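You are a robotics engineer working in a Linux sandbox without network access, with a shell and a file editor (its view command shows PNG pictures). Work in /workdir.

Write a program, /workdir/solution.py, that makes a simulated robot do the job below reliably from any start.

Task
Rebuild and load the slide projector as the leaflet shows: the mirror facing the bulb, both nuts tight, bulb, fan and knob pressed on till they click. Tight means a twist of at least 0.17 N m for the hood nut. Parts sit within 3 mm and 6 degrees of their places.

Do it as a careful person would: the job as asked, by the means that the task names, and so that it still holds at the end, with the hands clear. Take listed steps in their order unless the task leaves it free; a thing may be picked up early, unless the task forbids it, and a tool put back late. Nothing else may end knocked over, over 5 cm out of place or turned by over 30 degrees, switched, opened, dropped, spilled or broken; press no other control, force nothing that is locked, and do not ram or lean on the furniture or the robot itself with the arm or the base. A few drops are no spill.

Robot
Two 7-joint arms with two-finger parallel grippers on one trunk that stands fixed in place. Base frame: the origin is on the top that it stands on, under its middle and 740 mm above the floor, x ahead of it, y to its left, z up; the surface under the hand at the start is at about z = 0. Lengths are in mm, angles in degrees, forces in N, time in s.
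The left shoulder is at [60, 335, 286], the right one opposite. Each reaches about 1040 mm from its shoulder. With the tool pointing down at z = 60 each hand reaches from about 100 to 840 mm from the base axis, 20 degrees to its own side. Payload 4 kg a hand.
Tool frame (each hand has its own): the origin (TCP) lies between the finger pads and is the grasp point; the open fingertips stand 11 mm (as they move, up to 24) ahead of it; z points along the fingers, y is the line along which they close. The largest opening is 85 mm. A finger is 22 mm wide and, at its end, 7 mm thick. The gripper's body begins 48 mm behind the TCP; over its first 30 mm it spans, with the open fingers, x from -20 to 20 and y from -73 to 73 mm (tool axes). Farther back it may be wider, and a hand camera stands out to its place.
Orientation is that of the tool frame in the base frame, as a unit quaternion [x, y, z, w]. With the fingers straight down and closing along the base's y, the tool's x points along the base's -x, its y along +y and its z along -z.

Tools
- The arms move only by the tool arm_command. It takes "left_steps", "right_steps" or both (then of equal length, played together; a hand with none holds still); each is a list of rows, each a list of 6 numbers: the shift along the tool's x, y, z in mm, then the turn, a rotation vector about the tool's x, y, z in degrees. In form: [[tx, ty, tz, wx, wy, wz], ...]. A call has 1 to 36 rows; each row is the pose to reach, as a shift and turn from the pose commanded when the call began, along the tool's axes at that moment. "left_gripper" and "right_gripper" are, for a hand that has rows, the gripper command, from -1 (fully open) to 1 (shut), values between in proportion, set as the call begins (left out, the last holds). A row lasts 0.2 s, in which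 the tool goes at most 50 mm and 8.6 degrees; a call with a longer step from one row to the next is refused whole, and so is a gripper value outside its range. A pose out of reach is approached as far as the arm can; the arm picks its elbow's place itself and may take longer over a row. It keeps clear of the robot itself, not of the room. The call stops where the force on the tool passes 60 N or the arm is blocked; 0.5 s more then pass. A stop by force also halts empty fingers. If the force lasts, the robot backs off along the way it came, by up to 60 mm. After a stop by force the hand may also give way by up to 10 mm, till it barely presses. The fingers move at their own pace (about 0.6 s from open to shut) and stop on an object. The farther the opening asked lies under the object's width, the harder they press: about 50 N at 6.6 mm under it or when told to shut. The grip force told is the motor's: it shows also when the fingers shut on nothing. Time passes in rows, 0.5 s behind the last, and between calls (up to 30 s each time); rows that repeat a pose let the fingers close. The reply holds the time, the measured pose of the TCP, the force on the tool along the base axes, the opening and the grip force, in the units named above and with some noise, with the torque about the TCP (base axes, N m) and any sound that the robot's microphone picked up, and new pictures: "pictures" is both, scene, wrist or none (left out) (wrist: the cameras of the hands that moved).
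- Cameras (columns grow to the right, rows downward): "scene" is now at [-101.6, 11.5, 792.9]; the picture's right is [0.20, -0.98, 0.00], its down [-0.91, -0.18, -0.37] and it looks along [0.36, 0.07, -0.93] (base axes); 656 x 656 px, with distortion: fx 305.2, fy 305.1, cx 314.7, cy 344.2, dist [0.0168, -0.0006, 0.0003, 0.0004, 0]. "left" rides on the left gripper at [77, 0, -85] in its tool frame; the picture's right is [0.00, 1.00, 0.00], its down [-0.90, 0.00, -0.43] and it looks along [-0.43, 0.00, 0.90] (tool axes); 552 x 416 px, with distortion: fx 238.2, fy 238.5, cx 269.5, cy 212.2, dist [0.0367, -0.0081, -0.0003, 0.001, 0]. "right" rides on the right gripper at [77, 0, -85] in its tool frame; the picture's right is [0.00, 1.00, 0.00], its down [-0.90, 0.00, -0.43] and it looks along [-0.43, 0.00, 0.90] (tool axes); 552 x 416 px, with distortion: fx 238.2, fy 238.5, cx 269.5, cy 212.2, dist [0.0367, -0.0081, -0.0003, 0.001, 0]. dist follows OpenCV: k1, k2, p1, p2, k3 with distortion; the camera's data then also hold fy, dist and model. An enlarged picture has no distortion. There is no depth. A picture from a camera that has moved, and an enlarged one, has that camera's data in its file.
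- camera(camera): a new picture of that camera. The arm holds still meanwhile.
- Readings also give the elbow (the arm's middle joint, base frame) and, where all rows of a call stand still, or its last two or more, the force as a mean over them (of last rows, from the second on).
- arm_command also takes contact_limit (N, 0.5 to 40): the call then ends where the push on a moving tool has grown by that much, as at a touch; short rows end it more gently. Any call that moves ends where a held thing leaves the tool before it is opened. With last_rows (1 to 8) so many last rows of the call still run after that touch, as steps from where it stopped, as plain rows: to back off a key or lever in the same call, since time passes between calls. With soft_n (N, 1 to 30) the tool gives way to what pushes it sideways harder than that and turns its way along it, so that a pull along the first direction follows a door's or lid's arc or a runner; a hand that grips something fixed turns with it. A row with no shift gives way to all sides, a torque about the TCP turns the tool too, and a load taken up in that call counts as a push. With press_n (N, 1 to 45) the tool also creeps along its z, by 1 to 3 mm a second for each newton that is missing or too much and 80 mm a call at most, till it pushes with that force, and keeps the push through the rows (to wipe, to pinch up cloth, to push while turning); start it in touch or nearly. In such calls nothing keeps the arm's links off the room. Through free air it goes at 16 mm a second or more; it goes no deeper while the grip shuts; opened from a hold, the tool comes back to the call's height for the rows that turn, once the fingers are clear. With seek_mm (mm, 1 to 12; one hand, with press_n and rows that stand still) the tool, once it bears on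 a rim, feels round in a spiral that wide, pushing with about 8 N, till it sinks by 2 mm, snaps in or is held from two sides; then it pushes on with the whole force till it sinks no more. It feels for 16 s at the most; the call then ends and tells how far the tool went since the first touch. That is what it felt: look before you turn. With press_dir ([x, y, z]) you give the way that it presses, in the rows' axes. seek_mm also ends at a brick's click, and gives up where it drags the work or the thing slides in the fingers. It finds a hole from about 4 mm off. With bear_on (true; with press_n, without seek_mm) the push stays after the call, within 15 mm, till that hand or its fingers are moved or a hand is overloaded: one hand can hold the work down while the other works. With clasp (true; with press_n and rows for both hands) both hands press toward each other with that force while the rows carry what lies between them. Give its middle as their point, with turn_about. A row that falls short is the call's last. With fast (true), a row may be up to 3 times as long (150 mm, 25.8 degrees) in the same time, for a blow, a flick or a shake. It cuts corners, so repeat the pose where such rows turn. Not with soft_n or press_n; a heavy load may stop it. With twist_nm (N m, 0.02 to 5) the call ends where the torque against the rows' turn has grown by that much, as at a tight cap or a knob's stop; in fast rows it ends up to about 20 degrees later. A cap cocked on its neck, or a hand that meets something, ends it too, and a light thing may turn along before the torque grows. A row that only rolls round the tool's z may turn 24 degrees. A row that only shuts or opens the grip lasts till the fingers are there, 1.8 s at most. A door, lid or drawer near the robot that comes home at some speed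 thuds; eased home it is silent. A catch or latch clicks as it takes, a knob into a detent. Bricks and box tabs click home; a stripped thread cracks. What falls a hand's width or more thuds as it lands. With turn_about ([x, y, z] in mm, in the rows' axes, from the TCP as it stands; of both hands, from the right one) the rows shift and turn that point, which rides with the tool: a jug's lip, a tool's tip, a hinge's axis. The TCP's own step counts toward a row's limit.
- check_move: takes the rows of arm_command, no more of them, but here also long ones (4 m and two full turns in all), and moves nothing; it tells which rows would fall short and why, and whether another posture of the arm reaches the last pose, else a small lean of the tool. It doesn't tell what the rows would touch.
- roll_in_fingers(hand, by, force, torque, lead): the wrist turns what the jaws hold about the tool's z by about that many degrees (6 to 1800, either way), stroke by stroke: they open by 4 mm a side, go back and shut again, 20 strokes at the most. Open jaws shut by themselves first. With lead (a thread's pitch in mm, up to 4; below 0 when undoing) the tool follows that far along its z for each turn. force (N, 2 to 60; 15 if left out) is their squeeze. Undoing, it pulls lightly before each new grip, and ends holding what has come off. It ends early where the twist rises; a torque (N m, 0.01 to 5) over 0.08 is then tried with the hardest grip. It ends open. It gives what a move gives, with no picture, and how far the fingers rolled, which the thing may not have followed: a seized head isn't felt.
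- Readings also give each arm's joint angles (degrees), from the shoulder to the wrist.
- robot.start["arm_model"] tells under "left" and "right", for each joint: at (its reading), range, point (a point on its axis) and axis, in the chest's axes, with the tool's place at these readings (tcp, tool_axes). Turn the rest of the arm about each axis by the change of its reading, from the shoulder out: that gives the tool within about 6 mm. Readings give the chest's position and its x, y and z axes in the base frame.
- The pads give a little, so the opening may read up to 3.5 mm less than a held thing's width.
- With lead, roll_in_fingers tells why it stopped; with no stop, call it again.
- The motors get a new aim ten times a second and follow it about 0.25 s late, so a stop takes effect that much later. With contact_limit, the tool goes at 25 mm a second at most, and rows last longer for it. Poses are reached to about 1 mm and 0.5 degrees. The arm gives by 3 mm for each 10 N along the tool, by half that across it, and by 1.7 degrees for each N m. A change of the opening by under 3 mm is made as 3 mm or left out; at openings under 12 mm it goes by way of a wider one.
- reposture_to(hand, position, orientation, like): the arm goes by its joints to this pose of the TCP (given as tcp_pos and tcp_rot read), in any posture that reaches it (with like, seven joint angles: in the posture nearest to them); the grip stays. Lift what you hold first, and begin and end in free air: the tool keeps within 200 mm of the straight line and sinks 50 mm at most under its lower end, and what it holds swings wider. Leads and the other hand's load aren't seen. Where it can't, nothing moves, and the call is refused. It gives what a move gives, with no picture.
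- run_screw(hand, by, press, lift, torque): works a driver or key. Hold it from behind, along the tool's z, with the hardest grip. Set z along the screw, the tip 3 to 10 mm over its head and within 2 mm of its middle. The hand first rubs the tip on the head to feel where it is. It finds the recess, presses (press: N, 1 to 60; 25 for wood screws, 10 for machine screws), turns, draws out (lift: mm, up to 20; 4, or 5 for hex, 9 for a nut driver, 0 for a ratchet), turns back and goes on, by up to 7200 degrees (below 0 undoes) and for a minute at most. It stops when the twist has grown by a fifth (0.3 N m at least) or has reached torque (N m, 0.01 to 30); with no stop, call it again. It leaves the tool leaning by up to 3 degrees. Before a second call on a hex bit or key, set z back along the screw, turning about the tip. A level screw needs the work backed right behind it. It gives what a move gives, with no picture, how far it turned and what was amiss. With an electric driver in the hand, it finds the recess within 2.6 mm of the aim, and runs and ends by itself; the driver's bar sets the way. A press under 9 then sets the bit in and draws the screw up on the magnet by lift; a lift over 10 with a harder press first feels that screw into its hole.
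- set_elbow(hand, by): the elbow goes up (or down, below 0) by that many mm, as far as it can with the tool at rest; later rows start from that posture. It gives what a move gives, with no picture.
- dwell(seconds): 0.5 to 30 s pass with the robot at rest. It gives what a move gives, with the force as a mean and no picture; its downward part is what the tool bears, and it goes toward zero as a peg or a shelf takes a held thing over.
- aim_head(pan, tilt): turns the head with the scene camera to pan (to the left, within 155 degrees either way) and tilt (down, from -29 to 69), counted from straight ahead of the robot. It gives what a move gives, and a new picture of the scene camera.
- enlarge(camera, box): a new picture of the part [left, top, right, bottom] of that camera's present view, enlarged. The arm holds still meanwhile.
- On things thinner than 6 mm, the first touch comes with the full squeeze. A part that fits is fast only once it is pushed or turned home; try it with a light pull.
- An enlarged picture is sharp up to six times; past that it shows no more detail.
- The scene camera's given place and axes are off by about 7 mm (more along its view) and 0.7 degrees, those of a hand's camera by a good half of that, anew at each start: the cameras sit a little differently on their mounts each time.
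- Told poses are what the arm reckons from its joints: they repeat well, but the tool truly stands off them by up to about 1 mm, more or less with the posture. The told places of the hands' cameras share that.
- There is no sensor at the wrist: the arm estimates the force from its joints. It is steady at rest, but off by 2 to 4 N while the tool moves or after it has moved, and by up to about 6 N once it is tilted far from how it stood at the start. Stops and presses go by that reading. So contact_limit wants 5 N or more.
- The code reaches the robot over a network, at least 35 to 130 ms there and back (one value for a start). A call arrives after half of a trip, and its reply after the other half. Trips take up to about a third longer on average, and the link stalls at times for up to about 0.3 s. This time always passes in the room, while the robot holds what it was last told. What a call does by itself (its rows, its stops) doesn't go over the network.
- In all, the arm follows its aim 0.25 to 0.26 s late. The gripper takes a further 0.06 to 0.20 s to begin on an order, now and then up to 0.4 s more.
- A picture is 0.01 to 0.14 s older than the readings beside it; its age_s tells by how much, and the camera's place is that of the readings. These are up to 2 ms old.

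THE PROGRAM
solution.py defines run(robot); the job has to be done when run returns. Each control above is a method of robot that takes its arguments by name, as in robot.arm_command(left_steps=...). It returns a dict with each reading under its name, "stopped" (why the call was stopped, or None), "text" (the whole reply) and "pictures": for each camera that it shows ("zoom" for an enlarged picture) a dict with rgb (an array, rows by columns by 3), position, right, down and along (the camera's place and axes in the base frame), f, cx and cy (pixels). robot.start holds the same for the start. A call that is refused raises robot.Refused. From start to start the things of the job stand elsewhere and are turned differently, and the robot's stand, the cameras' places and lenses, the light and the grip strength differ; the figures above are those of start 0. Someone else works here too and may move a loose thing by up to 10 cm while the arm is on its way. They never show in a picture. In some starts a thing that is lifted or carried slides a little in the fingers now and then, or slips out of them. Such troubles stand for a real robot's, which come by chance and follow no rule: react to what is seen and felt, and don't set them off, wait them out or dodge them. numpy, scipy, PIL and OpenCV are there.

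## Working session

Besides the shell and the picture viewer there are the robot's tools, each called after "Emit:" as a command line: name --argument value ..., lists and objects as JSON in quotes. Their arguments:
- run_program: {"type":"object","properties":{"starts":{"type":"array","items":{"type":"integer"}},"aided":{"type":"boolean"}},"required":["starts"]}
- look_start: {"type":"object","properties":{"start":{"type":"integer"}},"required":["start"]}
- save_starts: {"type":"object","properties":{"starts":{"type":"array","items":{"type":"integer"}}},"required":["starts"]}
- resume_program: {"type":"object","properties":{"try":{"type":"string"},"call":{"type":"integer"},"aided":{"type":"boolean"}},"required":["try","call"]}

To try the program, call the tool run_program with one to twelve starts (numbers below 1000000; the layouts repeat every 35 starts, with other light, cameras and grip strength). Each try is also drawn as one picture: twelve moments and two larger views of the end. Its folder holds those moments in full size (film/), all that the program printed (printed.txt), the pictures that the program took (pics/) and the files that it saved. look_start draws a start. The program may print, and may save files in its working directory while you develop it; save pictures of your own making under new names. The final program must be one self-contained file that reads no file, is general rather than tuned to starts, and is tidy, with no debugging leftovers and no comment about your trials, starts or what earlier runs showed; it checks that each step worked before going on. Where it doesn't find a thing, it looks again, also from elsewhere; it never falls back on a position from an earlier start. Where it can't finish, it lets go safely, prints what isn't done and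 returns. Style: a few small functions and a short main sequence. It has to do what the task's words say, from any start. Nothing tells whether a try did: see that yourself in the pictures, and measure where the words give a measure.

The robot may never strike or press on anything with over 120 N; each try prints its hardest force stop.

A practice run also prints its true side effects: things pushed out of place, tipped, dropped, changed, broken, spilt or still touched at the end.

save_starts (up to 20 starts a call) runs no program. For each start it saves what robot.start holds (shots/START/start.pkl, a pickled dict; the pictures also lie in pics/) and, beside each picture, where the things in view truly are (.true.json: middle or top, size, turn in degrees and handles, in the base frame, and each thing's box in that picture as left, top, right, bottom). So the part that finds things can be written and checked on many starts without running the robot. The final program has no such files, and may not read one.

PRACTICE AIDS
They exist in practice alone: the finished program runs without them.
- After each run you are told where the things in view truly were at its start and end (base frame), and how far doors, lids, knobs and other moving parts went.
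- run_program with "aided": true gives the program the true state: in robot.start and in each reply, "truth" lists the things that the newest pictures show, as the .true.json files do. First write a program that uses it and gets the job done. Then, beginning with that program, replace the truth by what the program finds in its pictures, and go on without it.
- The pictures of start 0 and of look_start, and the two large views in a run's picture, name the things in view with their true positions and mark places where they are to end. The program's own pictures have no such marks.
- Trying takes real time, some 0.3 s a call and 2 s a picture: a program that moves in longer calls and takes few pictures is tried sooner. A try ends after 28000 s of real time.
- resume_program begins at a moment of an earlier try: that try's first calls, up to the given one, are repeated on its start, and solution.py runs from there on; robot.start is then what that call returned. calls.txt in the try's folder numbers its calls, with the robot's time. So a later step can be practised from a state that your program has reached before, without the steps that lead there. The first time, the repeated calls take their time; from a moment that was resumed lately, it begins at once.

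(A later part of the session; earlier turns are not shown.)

```bash
cd /workdir; ./sm 023 | sed 's/\(<<[^>]*out of reach[^>]*>> [L0-9. ]*\)\{3,\}/<<OUT OF REACH xN>> /g' | cut -c1-2600
```

```text
023_start39  L1.24 L1.16 #75| fan:l4 g1.4 p16:-0.7! #97| bulb:r12* g-0.8 L1.36 bulb:l8 g-0.8 p16:-1.1! #145| mirr:r2 g-0.8 i1.32 #164| REV[] rear:l2 g-0.9 i1.12 #193| heat:l16 <<heat filter it slipped out of the fingers []>> L1.06 heat:l14 g9.1 p16:-1.5 #228| fron:l16 DROP <<front condenser it slipped out of the fingers (practice) []>> L1.09 L1.33 fron:r24* g2.1 L1.49 fron:l27* g0.8 i1.20 fron:r14 g-0.4 i0.91 #317| REV[] hood:l5 g0.8 i1.09 #347| rear:l1 DROP <<rear nut it slipped out of the fingers (practice) []>> L1.07 L1.18 rear:l2 g6.8 T2.0 #394| fron:l1 DROP <<front nut it slipped out of the fingers (practice) []>> L1.24 fron:l11* <<front nut the left arm did not get there: it fell short []>> <<front nut the left arm did not get there: it fell short []>> <<front nut the left arm did not get there: it fell short []>> <<front nut the left arm did not get there: it fell short []>> <<front nut the left arm did not get there: it fell short []>> <<front nut the left arm did not get there: it fell short []>> <<front nut the left arm did not get there: it fell short []>> <<front nut the left arm did not get there: it fell short []>> <<front nut the left arm did not get there: it fell short []>> <<front nut the left arm did not get there: it fell short []>> <<front nut the left arm did not get there: it fell short []>> <<front nut the left arm did not get there: it fell short []>> <<front nut the left arm did not get there: it fell short []>> <<front nut the left arm did not get there: it fell short []>> <<front nut the left arm did not get there: it fell short []>> <<front nut the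 left arm did not get there: it fell short []>> <<front nut the left arm did not get there: it fell short []>> <<front nut the left arm did not get there: it fell short []>> <<front nut the left arm did not get there: it fell short []>> #479|
023_start40  L0.69 L1.38 L1.31 L1.15 #87| fan:r4 g0.0 p16:-0.7 p30:-1.9! #112| bulb:l0 g0.0 p16:0.6 p30:-0.5! #137| mirr:l33 g-0.8 i1.19 #154| REV[] rear:l2 DROP <<rear condenser it slipped out of the fingers (practice) []>> L1.45 rear:l22 g-0.1 i1.06 #204| heat:l16 g-0.4 i1.03 #223| fron:l16 DROP <<front condenser it slipped out of the fingers (practice) []>> L1.38 L1.35 fron:r25* g0.4 L1.39 fron:l27* g-0.4 i1.27 fron:l14 g-0.9 i1.07 #313| REV[] hood:l5 g0.6 i1.12 #338| rear:l1 g5.9 T1.5 #360| fron:l1 <<front nut it slipped out of the fingers []>> L1.13 fron:l11* g0.8 L0.99 fron:r7 g4.9 T-0.5 #436| knob:r0 DROP <<knob it slipped out of the fingers (practice) []>> L1.36 knob:r2 g2.9 p16:2.6 p30:1.2! #478| lens:r4 g0.2 i0.87 #499| maga:l0 <<magazine the fingers met something beside the magazine ['magazine']>> L1.33 maga:r0 g3.0 i0.79 #536| whit:r11 <<white slide it slipped out of the fingers []>> L0.97 whit:l0 <<white slide the white slide is out of reach []>> L1.04 whit:r36* <<white slide it slipped out of the fingers []>> L1.41 L1.45 whit:l31* <<white slide the white slide is not in the fingers ['white slide']>> L1.44 whit:l48* g1.7 L1.33 whit:r34 g-0.0 i1.07 #654| blue:l0 DROP <<blue slide it slipped out of the fingers (practice) []>> L0.48 L0.42 L0.43 L0.87 L0.78 blue:l13 g13.0 g13.1 p16:18.3 p30:14.2 p40:14.3 <<blue slide the blue slide does not go home []>> L0.93 blue:l11 g-0.9 i1.11 #778| yell:r11 g-0.4 i0.85 #797| gree:l0 g-0.2 i0.99 #815| red:l1 g-0.4 i0.92 #833| oran:l0 g-0.2 i1.21 #851| REV['yellow slide'] L1.04 L0.87 yell:l0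 <<yellow slide the yellow slide is out of reach []>> L1.00 yell:l0 <<yellow slide the yellow slide is out of reach []>> L1.06 yell:l0 <<yellow slide the yellow slide is out of reach []>> L1.05 yell:l0 <<yellow slide the yellow slide is out of reach []>> L0.97 yell:l0 <<yellow slide the yellow slide is out of reach []>> L0.97 yell:l0 <<yellow slide the yellow slide is out of reach []>> L0.95 yell:l0 <<yellow slide the yellow slide is out of reach []>> L0.98 yell:l0 <<yellow slide the yellow slide is out of reach []>> L0.94 yell:l0 <<yellow slide the yellow slide is out of reach []>> L0.98 yell:l0 <<yellow slide the yellow slide is out of reach []>> L0.96 yell:l0 <<yellow slide the yellow slide is out of reach []>> L0.97 yell:l0 <<yellow slide the yellow slide is out of reach []>> L0.96 yell:l0 <<yellow slide the yellow slide is out of reach []>> L0.96 yell:l0 <<yellow slide the yellow slide is out of reach []>> L0.93 yell:l0 <<yellow slide the yellow slide is out of reach []>> L0.98 yell:l0 <<yellow slide the yellow slide i
023_start41  L1.25 L1.22 #73| fan:l2 g1.6 p16:1.1 p30:-0.1! #94| bulb:r11* g-0.5 L1.34 bulb:l7 DROP <<bulb it slipped out of the fingers (practice) []>> L1.26 bulb:r11* g0.9 L1.43 bulb:r7 g-0.8 p16:0.6 p30:-0.3! #204| mirr:r0 DROP <<mirror it slipped out of the fingers (practice) []>> L1.10 mirr:r29 g-0.8 i1.24 #240| REV[] rear:r0 DROP <<rear condenser it slipped out of the fingers (practice) []>> L1.32 rear:r30* g1.7 L1.47 rear:r27 g-0.0 i1.06 #315| heat:r14 g-0.4 i1.18 #334| fron:l4 g0.5 i1.05 #353| REV[] hood:l4 g-0.2 i0.96 #378| rear:l0 g5.5 T0.7 #400| fron:l1 g5.7 T2.2 #423| knob:r4 g1.9 p16:1.0 p30:-0.1! #447| lens:r13 <<lens the fingers met something beside the lens ['lens']>> L1.29 lens:r3 DROP <<lens it slipped out of the fingers (practice) []>>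 L1.24 lens:r16* g1.3 L1.30 lens:l4 g1.4 i0.29 <<lens the lens does not show in its place []>> L0.94 lens:l4 <<lens the body is not where it was ['body']>> L1.19 L1.26 p8:-0.1 #580| maga:r0 g-0.7 i0.78 #599| whit:r9 g-2.5 i1.13 #618| blue:l0 <<blue slide the left arm did not get there: it fell short []>> L1.00 blue:r0 g0.1 i0.85 #648| yell:r11 g-0.6 i1.10 #666| gree:l0 <<green slide the left arm did not get there: it fell short []>> L1.11 gree:l1 g-0.9 i0.99 #700| red:r11 g11.2 p16:14.2 p30:13.2 p40:13.1 <<red slide the red slide does not go home []>> L0.81 red:r11 g-1.4 i0.83 #751| oran:l0 <<orange slide the left arm did not get there: it fell short []>> L1.04 oran:r0 g-2.3 i1.03 #785| REV['green slide'] L1.10 L0.99 gree:l0 <<green slide the green slide is out of reach []>> L0.93 gree:l0 <<green slide the green slide is out of reach []>> L0.94 gree:l0 <<green slide the green slide is out of reach []>> L0.95 gree:l0 <<green slide the green slide is out of reach []>> L0.97 gree:l0 <<green slide the green slide is out of reach []>> L1.00 gree:l0 <<green slide the green slide is out of reach []>> L0.90 gree:l0 <<green slide the green slide is out of reach []>> L0.99 gree:l0 <<green slide the green slide is out of reach []>> L0.88 gree:l0 <<green slide the green slide is out of reach []>> L0.97 gree:l0 <<green slide the green slide is out of reach []>> L0.89 gree:l0 <<green slide the green slide is out of reach []>> L1.00 gree:l0 <<green slide the green slide is out of reach []>> L0.86 gree:l0 <<green slide the green slide is out of reach []>> L0.96 gree:l0 <<green slide the green slide is out of reach []>> L0.88 gree:l0 <<green slide the green slide is out of reach []>> L1.02 gree:l0 <<green slide the green slide is out of reach []>> L0.87 gree:l0 <<green slide the green slide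 is out of reach []>> L0.95 gree
023_start42  L1.21 L1.28 #75| fan:l0 g0.9 p16:1.5 p30:0.4! #95| bulb:l0 g-0.2 p16:1.5 p30:0.3! #121| mirr:l29 g-0.4 i1.22 #138| REV[] rear:l0 g-0.5 i1.30 #167| heat:l14 g0.6 i1.21 #184| fron:l14 g-0.1 i1.01 #202| REV[] hood:l1 g-0.7 i1.11 #225| rear:l1 g3.5 T0.2 #249| fron:r0 DROP <<front nut it slipped out of the fingers (practice) []>> L1.35 fron:l2 g6.6 T0.7 #294| knob:r0 g1.4 p16:0.9 p30:0.9 p40:0.1! #320| lens:l4 <<lens it slipped out of the fingers []>> L1.17 lens:l2 g1.7 i0.38 <<lens the lens does not show in its place []>> L0.95 lens:r13 DROP <<lens it slipped out of the fingers (practice) []>> L1.11 p8:-7.9 <<lens the lens does not go home []>> L0.76 L0.33 L0.35 L0.63 L0.63 lens:l0 <<lens the lens is out of reach []>> L0.59 L0.30 L0.41 L0.78 lens:l0 <<lens the lens is out of reach []>> L0.84 lens:l0 <<lens the lens is out of reach []>> L0.84 lens:l0 <<lens the lens is out of reach []>> L0.82 lens:l0 <<lens the lens is out of reach []>> L0.84 lens:l0 <<lens the lens is out of reach []>> L0.83 lens:l0 <<lens the lens is out of reach []>> L0.79 L0.81 lens:l0 <<lens the lens is out of reach []>> L0.82 lens:l0 <<lens the lens is out of reach []>> L0.81 lens:l0 <<lens the lens is out of reach []>> L0.85 lens:l0 <<lens the lens is out of reach []>> L0.81 lens:l0 <<lens the lens is out of reach []>> L0.84 lens:l0 <<lens the lens is out of reach []>> L0.81 lens:l0 <<lens the lens is out of reach []>> L0.81 lens:l0 <<lens the lens is out of reach []>> L0.79 L0.78 lens:l0 <<lens the lens is out of reach []>> #640|
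023_start43  L1.30 L1.24 #73| fan:l2 DROP <<fan it slipped out of the fingers (practice) []>> L0.94 fan:l1 g0.6 p16:0.5 p30:-0.6! #118| bulb:l0 g-0.1 p16:-0.6! #142| mirr:l37 g-0.7 i1.20 #159| REV[] rear:l18 g17.1 g0.1 i0.90 #191| heat:l18 g-0.7 i1.14 #208| fron:l18 g-0.9 i0.98 #225| REV[] hood:l1 g-0.3 i1.10 #249| rear:l1 g6.0 T0.5 #272| fron:l1 g5.6 T0.3 #295| knob:r1 g1.5 p16:2.3 p30:1.1! #320| lens:r13 g0.1 i0.99 #338| maga:r0 g1.0 i1.02 #356| whit:l7 g-0.7 i1.02 #374| blue:r0 g-0.2 i0.83 #392| yell:l0 g-0.2 i1.13 #412| gree:r0 g0.0 i0.83 #431| red:l0 g0.2 i0.85 #449| oran:l0 g0.1 i1.08 #466| REV['lens', 'yellow slide'] L0.48 L1.14 L1.15 L0.90 #521| L1.04 L1.12 yell:l0 <<yellow slide the yellow slide is out of reach []>> L1.02 yell:l0 <<yellow slide the yellow slide is out of reach []>> L1.11 yell:l0 <<yellow slide the yellow slide is out of reach []>> L0.96 yell:l0 <<yellow slide the yellow slide is out of reach []>> L1.11 yell:l0 <<yellow slide the yellow slide is out of reach []>> L0.98 yell:l0 <<yellow slide the yellow slide is out of reach []>> L1.12 yell:l0 <<yellow slide the yellow slide is out of reach []>> L0.97 yell:l0 <<yellow slide the yellow slide is out of reach []>> L1.08 yell:l0 <<yellow slide the yellow slide is out of reach []>> L0.95 yell:l0 <<yellow slide the yellow slide is out of reach []>> L1.10 yell:l0 <<yellow slide the yellow slide is out of reach []>> L0.96 yell:l0 <<yellow slide the yellow slide is out of reach []>> L1.10 yell:l0 <<yellow slide the yellow slide is out of reach []>> L0.97 yell:l0 <<yellow slide the yellow slide is out of reach []>> L1.10 yell:l0 <<yellow slide the yellow slide is out of reach []>> L0.97 yell:l0 <<yellow slide the yellow slide is out of reach []>> L1.10 yell:l0 <<yellow slide the yellow slide is out of reach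 []>> L0.98 yell:l0 <<yellow slide the yellow slide is out of reach []>> L1.11 yell:l0 <<yellow slide the yellow slide is out of reach []>> L0.97 yell:l0 <<yellow slide the yellow slide is out of reach []>> #714|
023_start44  L1.26 L1.27 #76| fan:r4 DROP <<fan it slipped out of the fingers (practice) []>> L1.13 fan:l1 g1.2 p16:0.3 p30:-0.8! #121| bulb:l12* g-0.3 L1.25 bulb:r7 DROP <<bulb it slipped out of the fingers (practice) []>> L1.31 bulb:l0 g-1.3 p16:0.0! #191| mirr:r0 DROP <<mirror it slipped out of the fingers (practice) []>> L1.22 mirr:r4 g-1.0 i1.47 #231| REV[] rear:l16 DROP <<rear condenser it slipped out of the fingers (practice) []>> L1.09 rear:r0 g-1.9 i1.14 #280| heat:l16 g1.2 i0.97 #298| fron:r14 g-0.8 i0.76 #317| REV[] hood:l0 g-0.1 i1.09 #344| rear:r0 g6.4 T1.7 #367| fron:l1 g5.5 T-1.4 #393| knob:r0 g2.6 p16:2.4 p30:1.5! #417| lens:r13 g-0.0 i1.12 #435| maga:r0 g2.0 i0.96 #456| whit:l0 DROP <<white slide it slipped out of the fingers (practice) []>> L1.58 L1.44 whit:r30* g0.3 L1.47 whit:r34 g0.6 i0.85 #532| blue:l0 g-0.2 i0.97 #551| yell:l0 g-0.0 i0.92 #569| gree:l0 g-0.4 i0.87 #586| red:l0 g-0.3 i0.83 #603| oran:l0 g-0.5 i1.20 #621| REV[] #631|
```

```bash
cd /workdir; ls; wc -l src/*.py
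```

```text
__pycache__
ba.py
bodyP.pkl
build.py
calib.pkl
devv.py
dm
ed.py
eng.py
fitbody.py
fitparts.py
gt.pkl
kin.py
lg
lib0.py
mkstates.py
mont.py
pics
runs
shots
sm
solution.py
src
src_old
start0
t1.py
t10.py
t11.py
t12.py
t13.py
t14.py
t15.py
t16.py
t17.py
t18.py
t19.py
t2.py
t20.py
t21.py
t22.py
t23.py
t24.py
t25.py
t26.py
t27.py
t28.py
t29.py
t3.py
t4.py
t5.py
t6.py
t7.py
t8.py
t9.py
tmp
views2.pkl
x1.py
x2.py
x3.py
   95 src/a_geo.py
  212 src/b_shapes.py
  266 src/c_vision.py
  324 src/d_things.py
  148 src/e_arms.py
  402 src/f_job.py
   24 src/g_main.py
   99 src/z_dev.py
 1570 total
```

```bash
cd /workdir; cat src/f_job.py src/g_main.py
```

```text
# ---------------------------------------------------------------- looking

class Lookout:
    """The two arms, moving their cameras over the table."""

    def __init__(self, robot):
        self.arms, self.table = (Arm(robot, 'left', 1), Arm(robot, 'right', -1)), Table()

    def load(self, arm):
        return [thing for thing in self.table.known() if thing.base is arm]

    def go(self, arm, goal, **options):
        """Swing one arm to goal, or as near above it as is clear, with the other one out of its way."""
        relief = self.table.relief(self.arms)
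        for other in self.arms:
            if other is not arm and other.off(other.rest) > 20:
                other.swing(other.rest, relief)
        load = [apply(part.local, np.r_[part.shape.corners, part.shape.scatter(600)[0]]) for part in self.load(arm)]
        arm.swing(goal, relief, load, min([45] + [part.pace for part in self.load(arm)]), **options)

    def survey(self):
        """Pictures of the whole table from both hands, from slightly different places each time."""
        pictures = []
        for arm in self.arms:
            own = []
            for x, y, yaw in ((380, 450, 90), (380, 30, 90), (330, 200, 0)):
                tool = down(180 + yaw * arm.side, 9)
                eye = [x, y * arm.side, 500] + RANDOM.uniform(-25, 25, 3) * [1, 1, 0]
                self.go(arm, at(eye - apply(tool, CAMERA[:3, 3]), tool), opening=85)
                own += [arm.enlarge([left, 0, left + 331, 250]) for left in (0, 221)]
            if arm.mat is None:
                arm.mat = mat_tone(own)
            pictures += own
        return pictures

    def views(self, arm, point, distance, turns, tilts, relief):
        """Reachable poses from which the camera sees point above the fingers, each with its strain."""
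        way, found = point - shoulder(arm.side), []
        for turned, tilt in itertools.product(turns, tilts):
            tool = down(np.degrees(np.arctan2(way[1], way[0])) + 180 + turned, tilt)
            tool = at(point - apply(tool @ CAMERA, [0, -.34 * distance, .94 * distance]), tool)
            strain = arm.strain(tool, 85, relief)
            if strain < np.inf and relief.clearance(apply(tool, hand_points(85)), 15) > 15:
                sight = np.linspace(point, apply(tool, CAMERA[:3, 3]), 60)[5:]
                found.append((strain + 5 * (relief.clearance(sight, 0) < 0), tool))
        return found

    def look_round(self, point, distance, but=()):
        """Pictures of what lies round a point, from three sides."""
        relief = self.table.relief([*self.arms, *but])
        choices = {arm: self.views(arm, point, distance, range(-120, 121, 30), (-30, -15, 0, 15, 30), relief) for arm in self.arms}
        arm = max(choices, key=lambda arm: sum(strain < 6 for strain, _ in choices[arm]) + len(choices[arm]) / 9 + 6 * (arm.off(arm.rest) > 20))
        if len(choices[arm]) < 3:
            return self.look_round(point, distance + 50, but) if distance < 420 else self.survey()
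        pictures, seen = [], [np.array([0, 0, -9])]
        for _ in range(3):
            _, tool = max(choices[arm], key=lambda view: min(.7, *(norm(view[1][:3, 2] - way) for way in seen))
                          - view[0] / 25 - arm.off(view[1]) / 1000)
            self.go(arm, tool, opening=85)
            pictures.append(arm.enlarge([104, 0, 435, 250]))
            seen.append(tool[:3, 2])
        return pictures

    def calibrate(self, arm):
        """Find how the camera sits on its hand, from views all round the projector's body. Tells whether that worked."""
        body, pictures, relief = self.table.body, [], self.table.relief([])
        for turned, distance, tilt in ((-100, 400, 10), (-100, 250, -10), (0, 330, 25), (0, 250, 0), (100, 250, 10), (100, 400, -10)):
            views = self.views(arm, apply(body.pose, [0, 0, 50]), distance, [turned], [tilt, -tilt, tilt + 15, tilt - 15], relief)
            for _, tool in views[:1]:
                self.go(arm, tool)
                pictures.append(arm.enlarge([104, 0, 435, 250]))
        share, eye, pose = best(fit_camera(body.pose @ flip, pictures) for flip in EITHER_WAY)
        log('calibrate', arm.name, len(pictures), share, untwist(inv(CAMERA) @ eye), pose)  #dev
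        if share > .45 and len(pictures) > 2:
            arm.eye = eye
            body.put(pose)
        return arm.eye is eye

    def get_ready(self):
        """Calibrate the cameras and find all things."""
        table = self.table
        for arm in self.arms:
            arm.reposture(arm.rest)
        for _ in range(3):
            pictures = self.survey()
            table.measure_mat(pictures)
            for thing in (table.body, table.leaflet):
                thing.put(table.find(thing, pictures)[1])
            if all(self.calibrate(arm) for arm in self.arms[::-1]):
                break
        else:
            raise Trouble('the projector is not clearly seen')
        table.take_stock(pictures, table.loose[1:])
        for thing in table.loose:
            if thing.local is None:
                self.locate(thing, pictures, needed=bool(thing.grips) or thing in table.racks)
        for thing in (table.mirror, table.hood):
            self.locate(thing, trust=False)

    def locate(self, thing, overview=None, trust=True, needed=True):
        """Find a thing anew, by a close look where it should be or where a look at the whole table shows it."""
        aim = None if thing.local is None else thing.middle
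        for least in (.8, .7, .7, .6, .5):
            pictures = self.look_round(aim, 230 + np.ptp(thing.shape.corners) / 2, [thing]) if aim is not None else overview or self.survey()
            merit, pose = self.table.find(thing, pictures, bool(thing.grips))
            seen, overview = apply(pose, thing.shape.corners.mean(0)), None
            away = np.inf if aim is None else norm(seen - aim)
            log('locate', thing.name, merit, away, pose, pictures=pictures, shape=thing.shape, pose=pose)  #dev
            if away < 90 and self.table.accept(thing, merit, pose, pictures, least, trust):
                return
            aim = seen if merit > .55 or merit > .3 and away > 15 else None
        if needed:
            raise Trouble(f'the {thing.name} is not to be seen', thing)

    def refit(self, thing, picture):
        """Correct the pose of a thing by a picture from close by."""
        self.table.expect([picture], [thing])
        shape = self.table.figure(thing)
        merit, pose = judge(shape, thing.pose, [picture], [4, 4, .5, .1, .1, 6], (6, 4, 3, 2, 1.5, 1))
        log('refit', thing.name, merit, pose[:3, 3] - thing.pose[:3, 3], untwist(pose @ inv(thing.pose))[3:], picture=picture, shape=shape, pose=pose)  #dev
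        if merit < .5:
            raise Trouble(f'the {thing.name} is not where it was', thing)
        thing.put(pose)

    def pin(self, thing, picture):
        """Correct the pose of the body, the magazine or a rack by a close picture, first with all that is joined to it."""
        root = thing.base or thing
        self.table.expect([picture], [root])
        start, figure = at([*root.pose[:2, 3], 0], root.pose), self.table.figure(root)
        fits = [level(figure, start @ shift(*nudge), [picture]) for nudge in [(0, 0), *2 * circle(6), *3.6 * circle(6)[:, ::-1]]]
        merit, pose = best((share - norm((pose - start)[:3, 3]) / 30, pose) for share, pose in fits)
        log('there', root.name, merit, untwist(inv(start) @ pose)[[0, 1, 2, 5]])  #dev
        if merit < .25:
            raise Trouble(f'the {root.name} is not where it was', root)
        root.put(pose)
        if thing.base:
            thing.local = min(self.table.seats[thing].local @ EITHER_WAY, key=lambda way: norm(way - thing.local))
        picture.expect([other.shape.moved(other.pose) for other in self.table.known() if other is not thing])
        share, pose = level(thing.shape, thing.pose, [picture])
        log('pin', thing.name, share, untwist(inv(thing.pose) @ pose)[[0, 1, 2, 5]], picture=picture, shape=thing.shape, pose=pose)  #dev
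        thing.put(pose, thing.base)

    def sight(self, arm, grip, part, base=None):
        """See how the part sits in the fingers, where it may have slid or turned, and where base stands."""
        if not grip.holds(arm.opening):
            raise Trouble('it slipped out of the fingers')
        picture = arm.enlarge([117, 105, 422, 335])
        self.table.expect([picture], [part])
        merit, pose = fit_held(part, arm.pose @ shift(z=fingertip(grip.width) - 5), picture)
        log('held', part.name, merit, untwist(inv(arm.pose) @ pose @ inv(part.local)), picture=picture, shape=part.shape, pose=pose)  #dev
        if merit < .42:
            raise Trouble('it does not show in the fingers')
        part.put(pose, arm)
        truth(part, arm)  #dev
        if base:
            self.pin(base, picture)

    def inspect(self, arm, part):
        """See that a part just let go is in its seat."""
        self.go(arm, shift(z=40) @ arm.pose)
        picture = arm.enlarge([117, 80, 422, 310])
        self.table.expect([picture], [part])
        merit, pose = judge(part.shape, part.pose, [picture], [1, 1, 1, .5, .5, .5], (2, 1.5, 1, .7))
        log('inspect', part.name, merit, (pose - part.pose)[:3, 3], picture=picture, shape=part.shape, pose=pose)  #dev
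        truth(part, arm)  #dev
        if merit < .5:
            raise Trouble(f'the {part.name} does not show in its place')


def fit_held(part, pads, picture):
    """The merit and the pose of the best match for a part between the pads, looking farther afield if need be."""
    def fit(x, z, turned):
        start = twist([x, 0, z, 0, turned, 0]) @ held
        step, _, share = align(part.shape, [picture], lambda step, picture: picture.view @ pads @ twist(step) @ start,
                               [1.5, .5, 1.5, 1, 3, 1], (2, 1.5, 1, .7))
        pose, change = pads @ twist(step) @ start, untwist(twist(step) @ start @ inv(held))
        return share + likeness(part.shape, pose[None], [picture], 300, True)[0] / 2 - norm(change / np.repeat([80, 250], 3)), pose

    held = inv(pads) @ part.pose
    fits = [fit(*-pads[2, [0, 2]] * slid, turned) for slid in (0, 2.5, 5, 8, 11) for turned in (0, 6, -6, 13, -13)]
    if best(fits)[0] < .85:
        fits += [(merit - .12, pose) for merit, pose in itertools.starmap(fit, RANDOM.normal(size=(200, 3)) * [6, 6, 18])]
    return best(fits)


def fit_camera(pose, pictures):
    """The share of edges found, the camera's pose on its hand and the body's pose that explain pictures of the body."""
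    eye = CAMERA
    for shape, reaches in ((BASE + FITTINGS, (20, 14, 10, 7, 5, 3)), (FITTINGS, (3, 2, 1.5, 1.2, 1.2))):
        x, _, share = align(shape, pictures, lambda x, picture: inv(picture.tool @ eye @ twist(x[:6])) @ pose @ twist([*x[6:9], 0, 0, x[9]]),
                            [3, 3, 10, .5, .5, .5, 10, 10, 1, 3], reaches)
        eye, pose = eye @ twist(x[:6]), pose @ twist([*x[6:9], 0, 0, x[9]])
    return share, eye, pose


# ---------------------------------------------------------------- taking and placing

DETOUR = 5


class Fitter(Lookout):
    """The two arms, putting parts in their seats."""

    def __init__(self, robot):
        super().__init__(robot)
        self.misses, self.source = Counter(), None

    def strains(self, part, pose, relief, spare):
        """For each arm, grip and spin, the strain of holding the part at pose with the fingers open by spare."""
        return np.array([[[arm.strain(pose @ spin @ grip.tool, grip.opening(spare), relief) for spin in part.spins]
                          for grip in part.grips] for arm in self.arms])

    def plan(self, part):
        """The first leg of a part's easiest way to its seat: the arm, the grip, the seat to go to and the part's spin at both ends."""
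        relief, seats = self.table.relief([part]), [self.table.seats[part]]
        costs = np.array([[grip.cost + 3 * self.misses[arm, grip] for grip in part.grips] for arm in self.arms])
        first = self.strains(part, part.pose, relief, WIDE) + costs[..., None]
        onward = self.strains(part, seats[0].pose(seats[0].short), relief, LOOSE)[None]
        if (first.min(2) + onward[0].min(2)).min() > DETOUR + 5:
            seats += self.table.stops(part, relief)
            there = np.array([self.strains(part, stop.pose(), relief, WIDE) for stop in seats[1:]]).reshape(-1, *first.shape)
            for _ in range(3):
                further = (there.min(3) + costs + onward.min((0, 3))).min((1, 2))
                onward = np.r_[onward[:1], there + DETOUR + further[:, None, None, None]]
        total = first.min(2) + onward.min(3)
        seat, arm, grip = np.unravel_index(total.argmin(), total.shape)
        log('plan', part.name, total.min(), first[arm, grip].min(), self.arms[arm].name, grip, seat and (getattr(seats[seat].base, 'name', ''), untwist(seats[seat].pose()).round()))  #dev
        if total.min() == np.inf:
            raise Trouble(f'the {part.name} is out of reach')
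        return (self.arms[arm], part.grips[grip], seats[seat],
                part.spins[first[arm, grip].argmin()], part.spins[onward[seat, arm, grip].argmin()])

    def take(self, arm, grip, part, spin):
        """Look closely at a part, and pick it up."""
        self.go(arm, part.pose @ spin @ grip.tool @ shift(z=-100), opening=grip.opening(WIDE))
        root = part.base if part.base in self.table.racks else part
        self.refit(root, arm.look(apply(root.pose, self.table.figure(root).corners)))
        tool = part.pose @ spin @ grip.tool
        start = tool @ shift(*tool[2, :3] * [25, 0, 25])
        self.go(arm, start)
        arm.creep(start)
        if arm.feel(tool, 8, 5) and arm.off(tool) > 3:
            raise Trouble(f'the fingers met something beside the {part.name}', root)
        arm.grip(0)
        if not grip.holds(arm.opening):
            raise Trouble(f'the {part.name} is not in the fingers', root)
        held, self.source = inv(arm.pose) @ part.pose @ spin, arm.pose
        part.base, part.local = arm, shift(y=-(held @ grip.tool)[1, 3]) @ held
        arm.reach(shift(z=30) @ arm.pose, step=10)

    def insert(self, arm, grip, part, seat, spin):
        """Bring the held part to a seat by sight and lead it in, feeling round where it lands on a rim."""
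        def tool(gap):
            return seat.pose(gap) @ spin @ inv(part.local)

        entry, clicks = seat.depth + 4, arm.clicks
        self.go(arm, shift(z=35) @ tool(entry))
        self.sight(arm, grip, part, seat.base)
        for _ in range(3):
            turned = norm(untwist(grip.tool @ part.local)[3:])
            if turned > 10 and arm.strain(tool(seat.short), grip.opening(LOOSE), self.table.relief([part])) == np.inf:
                raise Trouble('it has turned too far in the fingers')
            arm.creep(shift(z=10) @ tool(entry))
            self.sight(arm, grip, part, seat.base)
            arm.creep(tool(entry))
            arm.feel(tool(seat.short - seat.force), seat.force)
            if seat.gap(part.pose) > seat.entered - 1:
                arm.seek(-seat.way)
            gap, part.fast = seat.gap(part.pose), seat.clicks and arm.clicks > clicks
            log('gap', part.name, gap, (inv(seat.pose()) @ part.pose)[:3, 3], part.fast)  #dev
            entered = seat.short - 7 < gap < seat.entered and norm((part.pose - seat.pose(gap))[:3, 3]) < 6
            if part.fast or entered or arm.feel(shift(*seat.way * (entry - gap)) @ arm.pose, 14, 5):
                return self.let_go(arm, part, grip.opening(LOOSE), seat.landing(gap), seat.base)
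        raise Trouble(f'the {part.name} does not go in', *filter(None, [seat.base]))

    def let_go(self, arm, part, opening, pose, base=None):
        part.put(pose, base)
        arm.grip(opening)
        arm.reach(shift(z=30) @ arm.pose, step=8)

    def carry(self, part):
        """Take a part to its seat, or to a stop on its way there."""
        arm, grip, seat, spin, last_spin = self.plan(part)
        self.misses[arm, grip] += 1
        self.take(arm, grip, part, spin)
        self.insert(arm, grip, part, seat, last_spin)
        self.misses[arm, grip] -= 1
        if seat.base is None:
            self.locate(part)
        elif seat.holds(part) and not part.fast:
            self.inspect(arm, part)

    def easiest(self, part, ways):
        """The arm and the pose of its tool for the least awkward of these grips on a part."""
        relief = self.table.relief([part])
        options = [(arm.strain(part.pose @ grip.tool, grip.opening(WIDE), relief) + (arm.off(arm.rest) < 20), arm, part.pose @ grip.tool)
                   for arm in self.arms for grip in ways]
        strain, arm, tool = min(options, key=lambda option: option[0])
        if strain == np.inf:
            raise Trouble(f'the {part.name} is out of reach')
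        return arm, tool

    def press(self, part):
        """Push a part home with shut fingers, harder each time till it clicks or is there."""
        seat, top = self.table.seats[part], part.shape.corners[:, 2].max()
        arm, tool = self.easiest(part, grips(0, 5, (top, top + 22), (0, 15, -15, 90, -90), range(0, 360, 30)))
        before, clicks, start = seat.gap(part.pose), arm.clicks, shift(*seat.way * 16) @ tool
        self.go(arm, start, opening=0)
        arm.creep(start)
        for force, step in ((16, 2), (30, 2), (40, 5)) if seat.out[2] else ((8, 2),):
            arm.feel(shift(*seat.way * -(before + force)) @ tool, force, step)
            gap = before + (arm.pose - tool)[:3, 3] @ seat.way
            log('press', force, gap, arm.clicks - clicks)  #dev
            if arm.clicks > clicks or gap < 1.5 and not seat.clicks:
                break
        part.fast = seat.clicks and (arm.clicks > clicks or abs(gap) < 2)
        part.put(seat.pose(gap * (gap > 2 and not part.fast)), seat.base)
        arm.reach(start, shift(z=15) @ start, step=10)
        if gap < -5 or not seat.holds(part):
            raise Trouble(f'the {part.name} does not go home')

    def tighten(self, nut):
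        """Run a nut down its stud till it is tight."""
        seat = self.table.seats[nut]
        arm, tool = self.easiest(nut, grips(24.5, 11, (4.5, 30), [0], range(0, 360, 15)))
        self.go(arm, shift(z=15) @ tool, opening=34)
        arm.creep(shift(z=15) @ tool, tool)
        for _ in range(5):
            arm.call('roll_in_fingers', hand=arm.name, by=1800, force=15, torque=.24, lead=1)
            if arm.reply['stopped']:
                break
        gap = seat.gap(nut.pose) + (arm.pose - tool)[2, 3]
        log('tighten', gap, arm.reply['stopped'])  #dev
        nut.fast = 'torque asked' in str(arm.reply['stopped']) and gap < 3
        nut.put(seat.pose(0 if nut.fast else max(gap, 0)), seat.base)
        arm.reach(shift(z=30) @ arm.pose, step=8)
        if not nut.fast:
            raise Trouble(f'the {nut.name} is not tight')

    def free_hands(self):
        """Set down what a hand still holds where it came from, and raise both hands into their usual posture."""
        for arm in self.arms:
            for part in self.load(arm):
                if arm.opening > 1:
                    with suppress(Trouble):
                        self.go(arm, self.source)
                    with suppress(Trouble):
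                        arm.feel(at([*arm.pose[:2, 3], 0], arm.pose), 8)
                part.put(shift(z=-self.table.relief([part]).clearance(apply(part.pose, part.shape.corners), 0)) @ part.pose)
            if arm.off(arm.rest) > 20:
                arm.grip(min(max(arm.opening + 7, 12.5), 85))
                arm.move(shift(z=np.clip(220 - arm.pose[2, 3], 1, 150)) @ arm.pose, step=15)
                if abs(arm.angles - joints(arm.side, arm.pose))[4:].max() > 90:
                    arm.reposture(at([*arm.pose[:2, 3], 400], arm.rest))

    def install(self, *parts):
        for part in parts:
            self.bring_home(part)

    def bring_home(self, part, doubtful=()):
        """Bring a part into its seat for good, looking again and trying anew after each mishap."""
        seat = self.table.seats[part]
        for _ in range(20):
            try:
                if doubtful:
                    self.free_hands()
                    for thing in dict.fromkeys(doubtful):
                        self.locate(thing)
                    doubtful = ()
                if seat.holds(part):
                    return
                if part.base is not seat.base:
                    self.carry(part)
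                elif seat.screws:
                    self.tighten(part)
                else:
                    self.press(part)
            except Trouble as trouble:
                print(f'{part.name}: {trouble}')
                log('trouble', part.name, trouble, [thing.name for thing in trouble.things])  #dev
                doubtful = *trouble.things, part
        raise Trouble(f'the {part.name} is not in its place')

    def review(self, *parts):
        """Look over parts that were put in, and put right what has come out or stands the wrong way round."""
        for _ in range(2):
            pictures = self.look_round(np.mean([part.middle for part in parts], 0), 280)
            doubtful = [part for part in parts if not self.table.confirm(part, pictures)]
            log('review', [part.name for part in doubtful], pictures=pictures)  #dev
            if not doubtful:
                return
            for part in doubtful:
                self.bring_home(part, [self.table.body, part])

    def stand_down(self):
        with suppress(Trouble):
            self.free_hands()
        for arm in self.arms:
            with suppress(Trouble):
                self.go(arm, arm.rest, opening=85)


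# ---------------------------------------------------------------- the job

def rebuild(fitter):
    """The leaflet's steps, in their order."""
    table = fitter.table
    fitter.install(table.fan, table.bulb, table.mirror)
    fitter.review(table.mirror)
    fitter.install(*table.optics)
    fitter.review(*table.optics)
    fitter.install(table.hood, *table.nuts, table.knob, table.lens, table.magazine, *table.slides)
    fitter.review(table.lens, table.magazine, *table.slides)


def run(robot):
    fitter = Fitter(robot)
    try:
        fitter.get_ready()
        rebuild(fitter)
    except Trouble as trouble:
        left = [part.name for part, seat in fitter.table.seats.items() if not seat.holds(part)]
        print(f'Stopped, as {trouble}. Not done: {", ".join(left)}.')
    fitter.stand_down()
```

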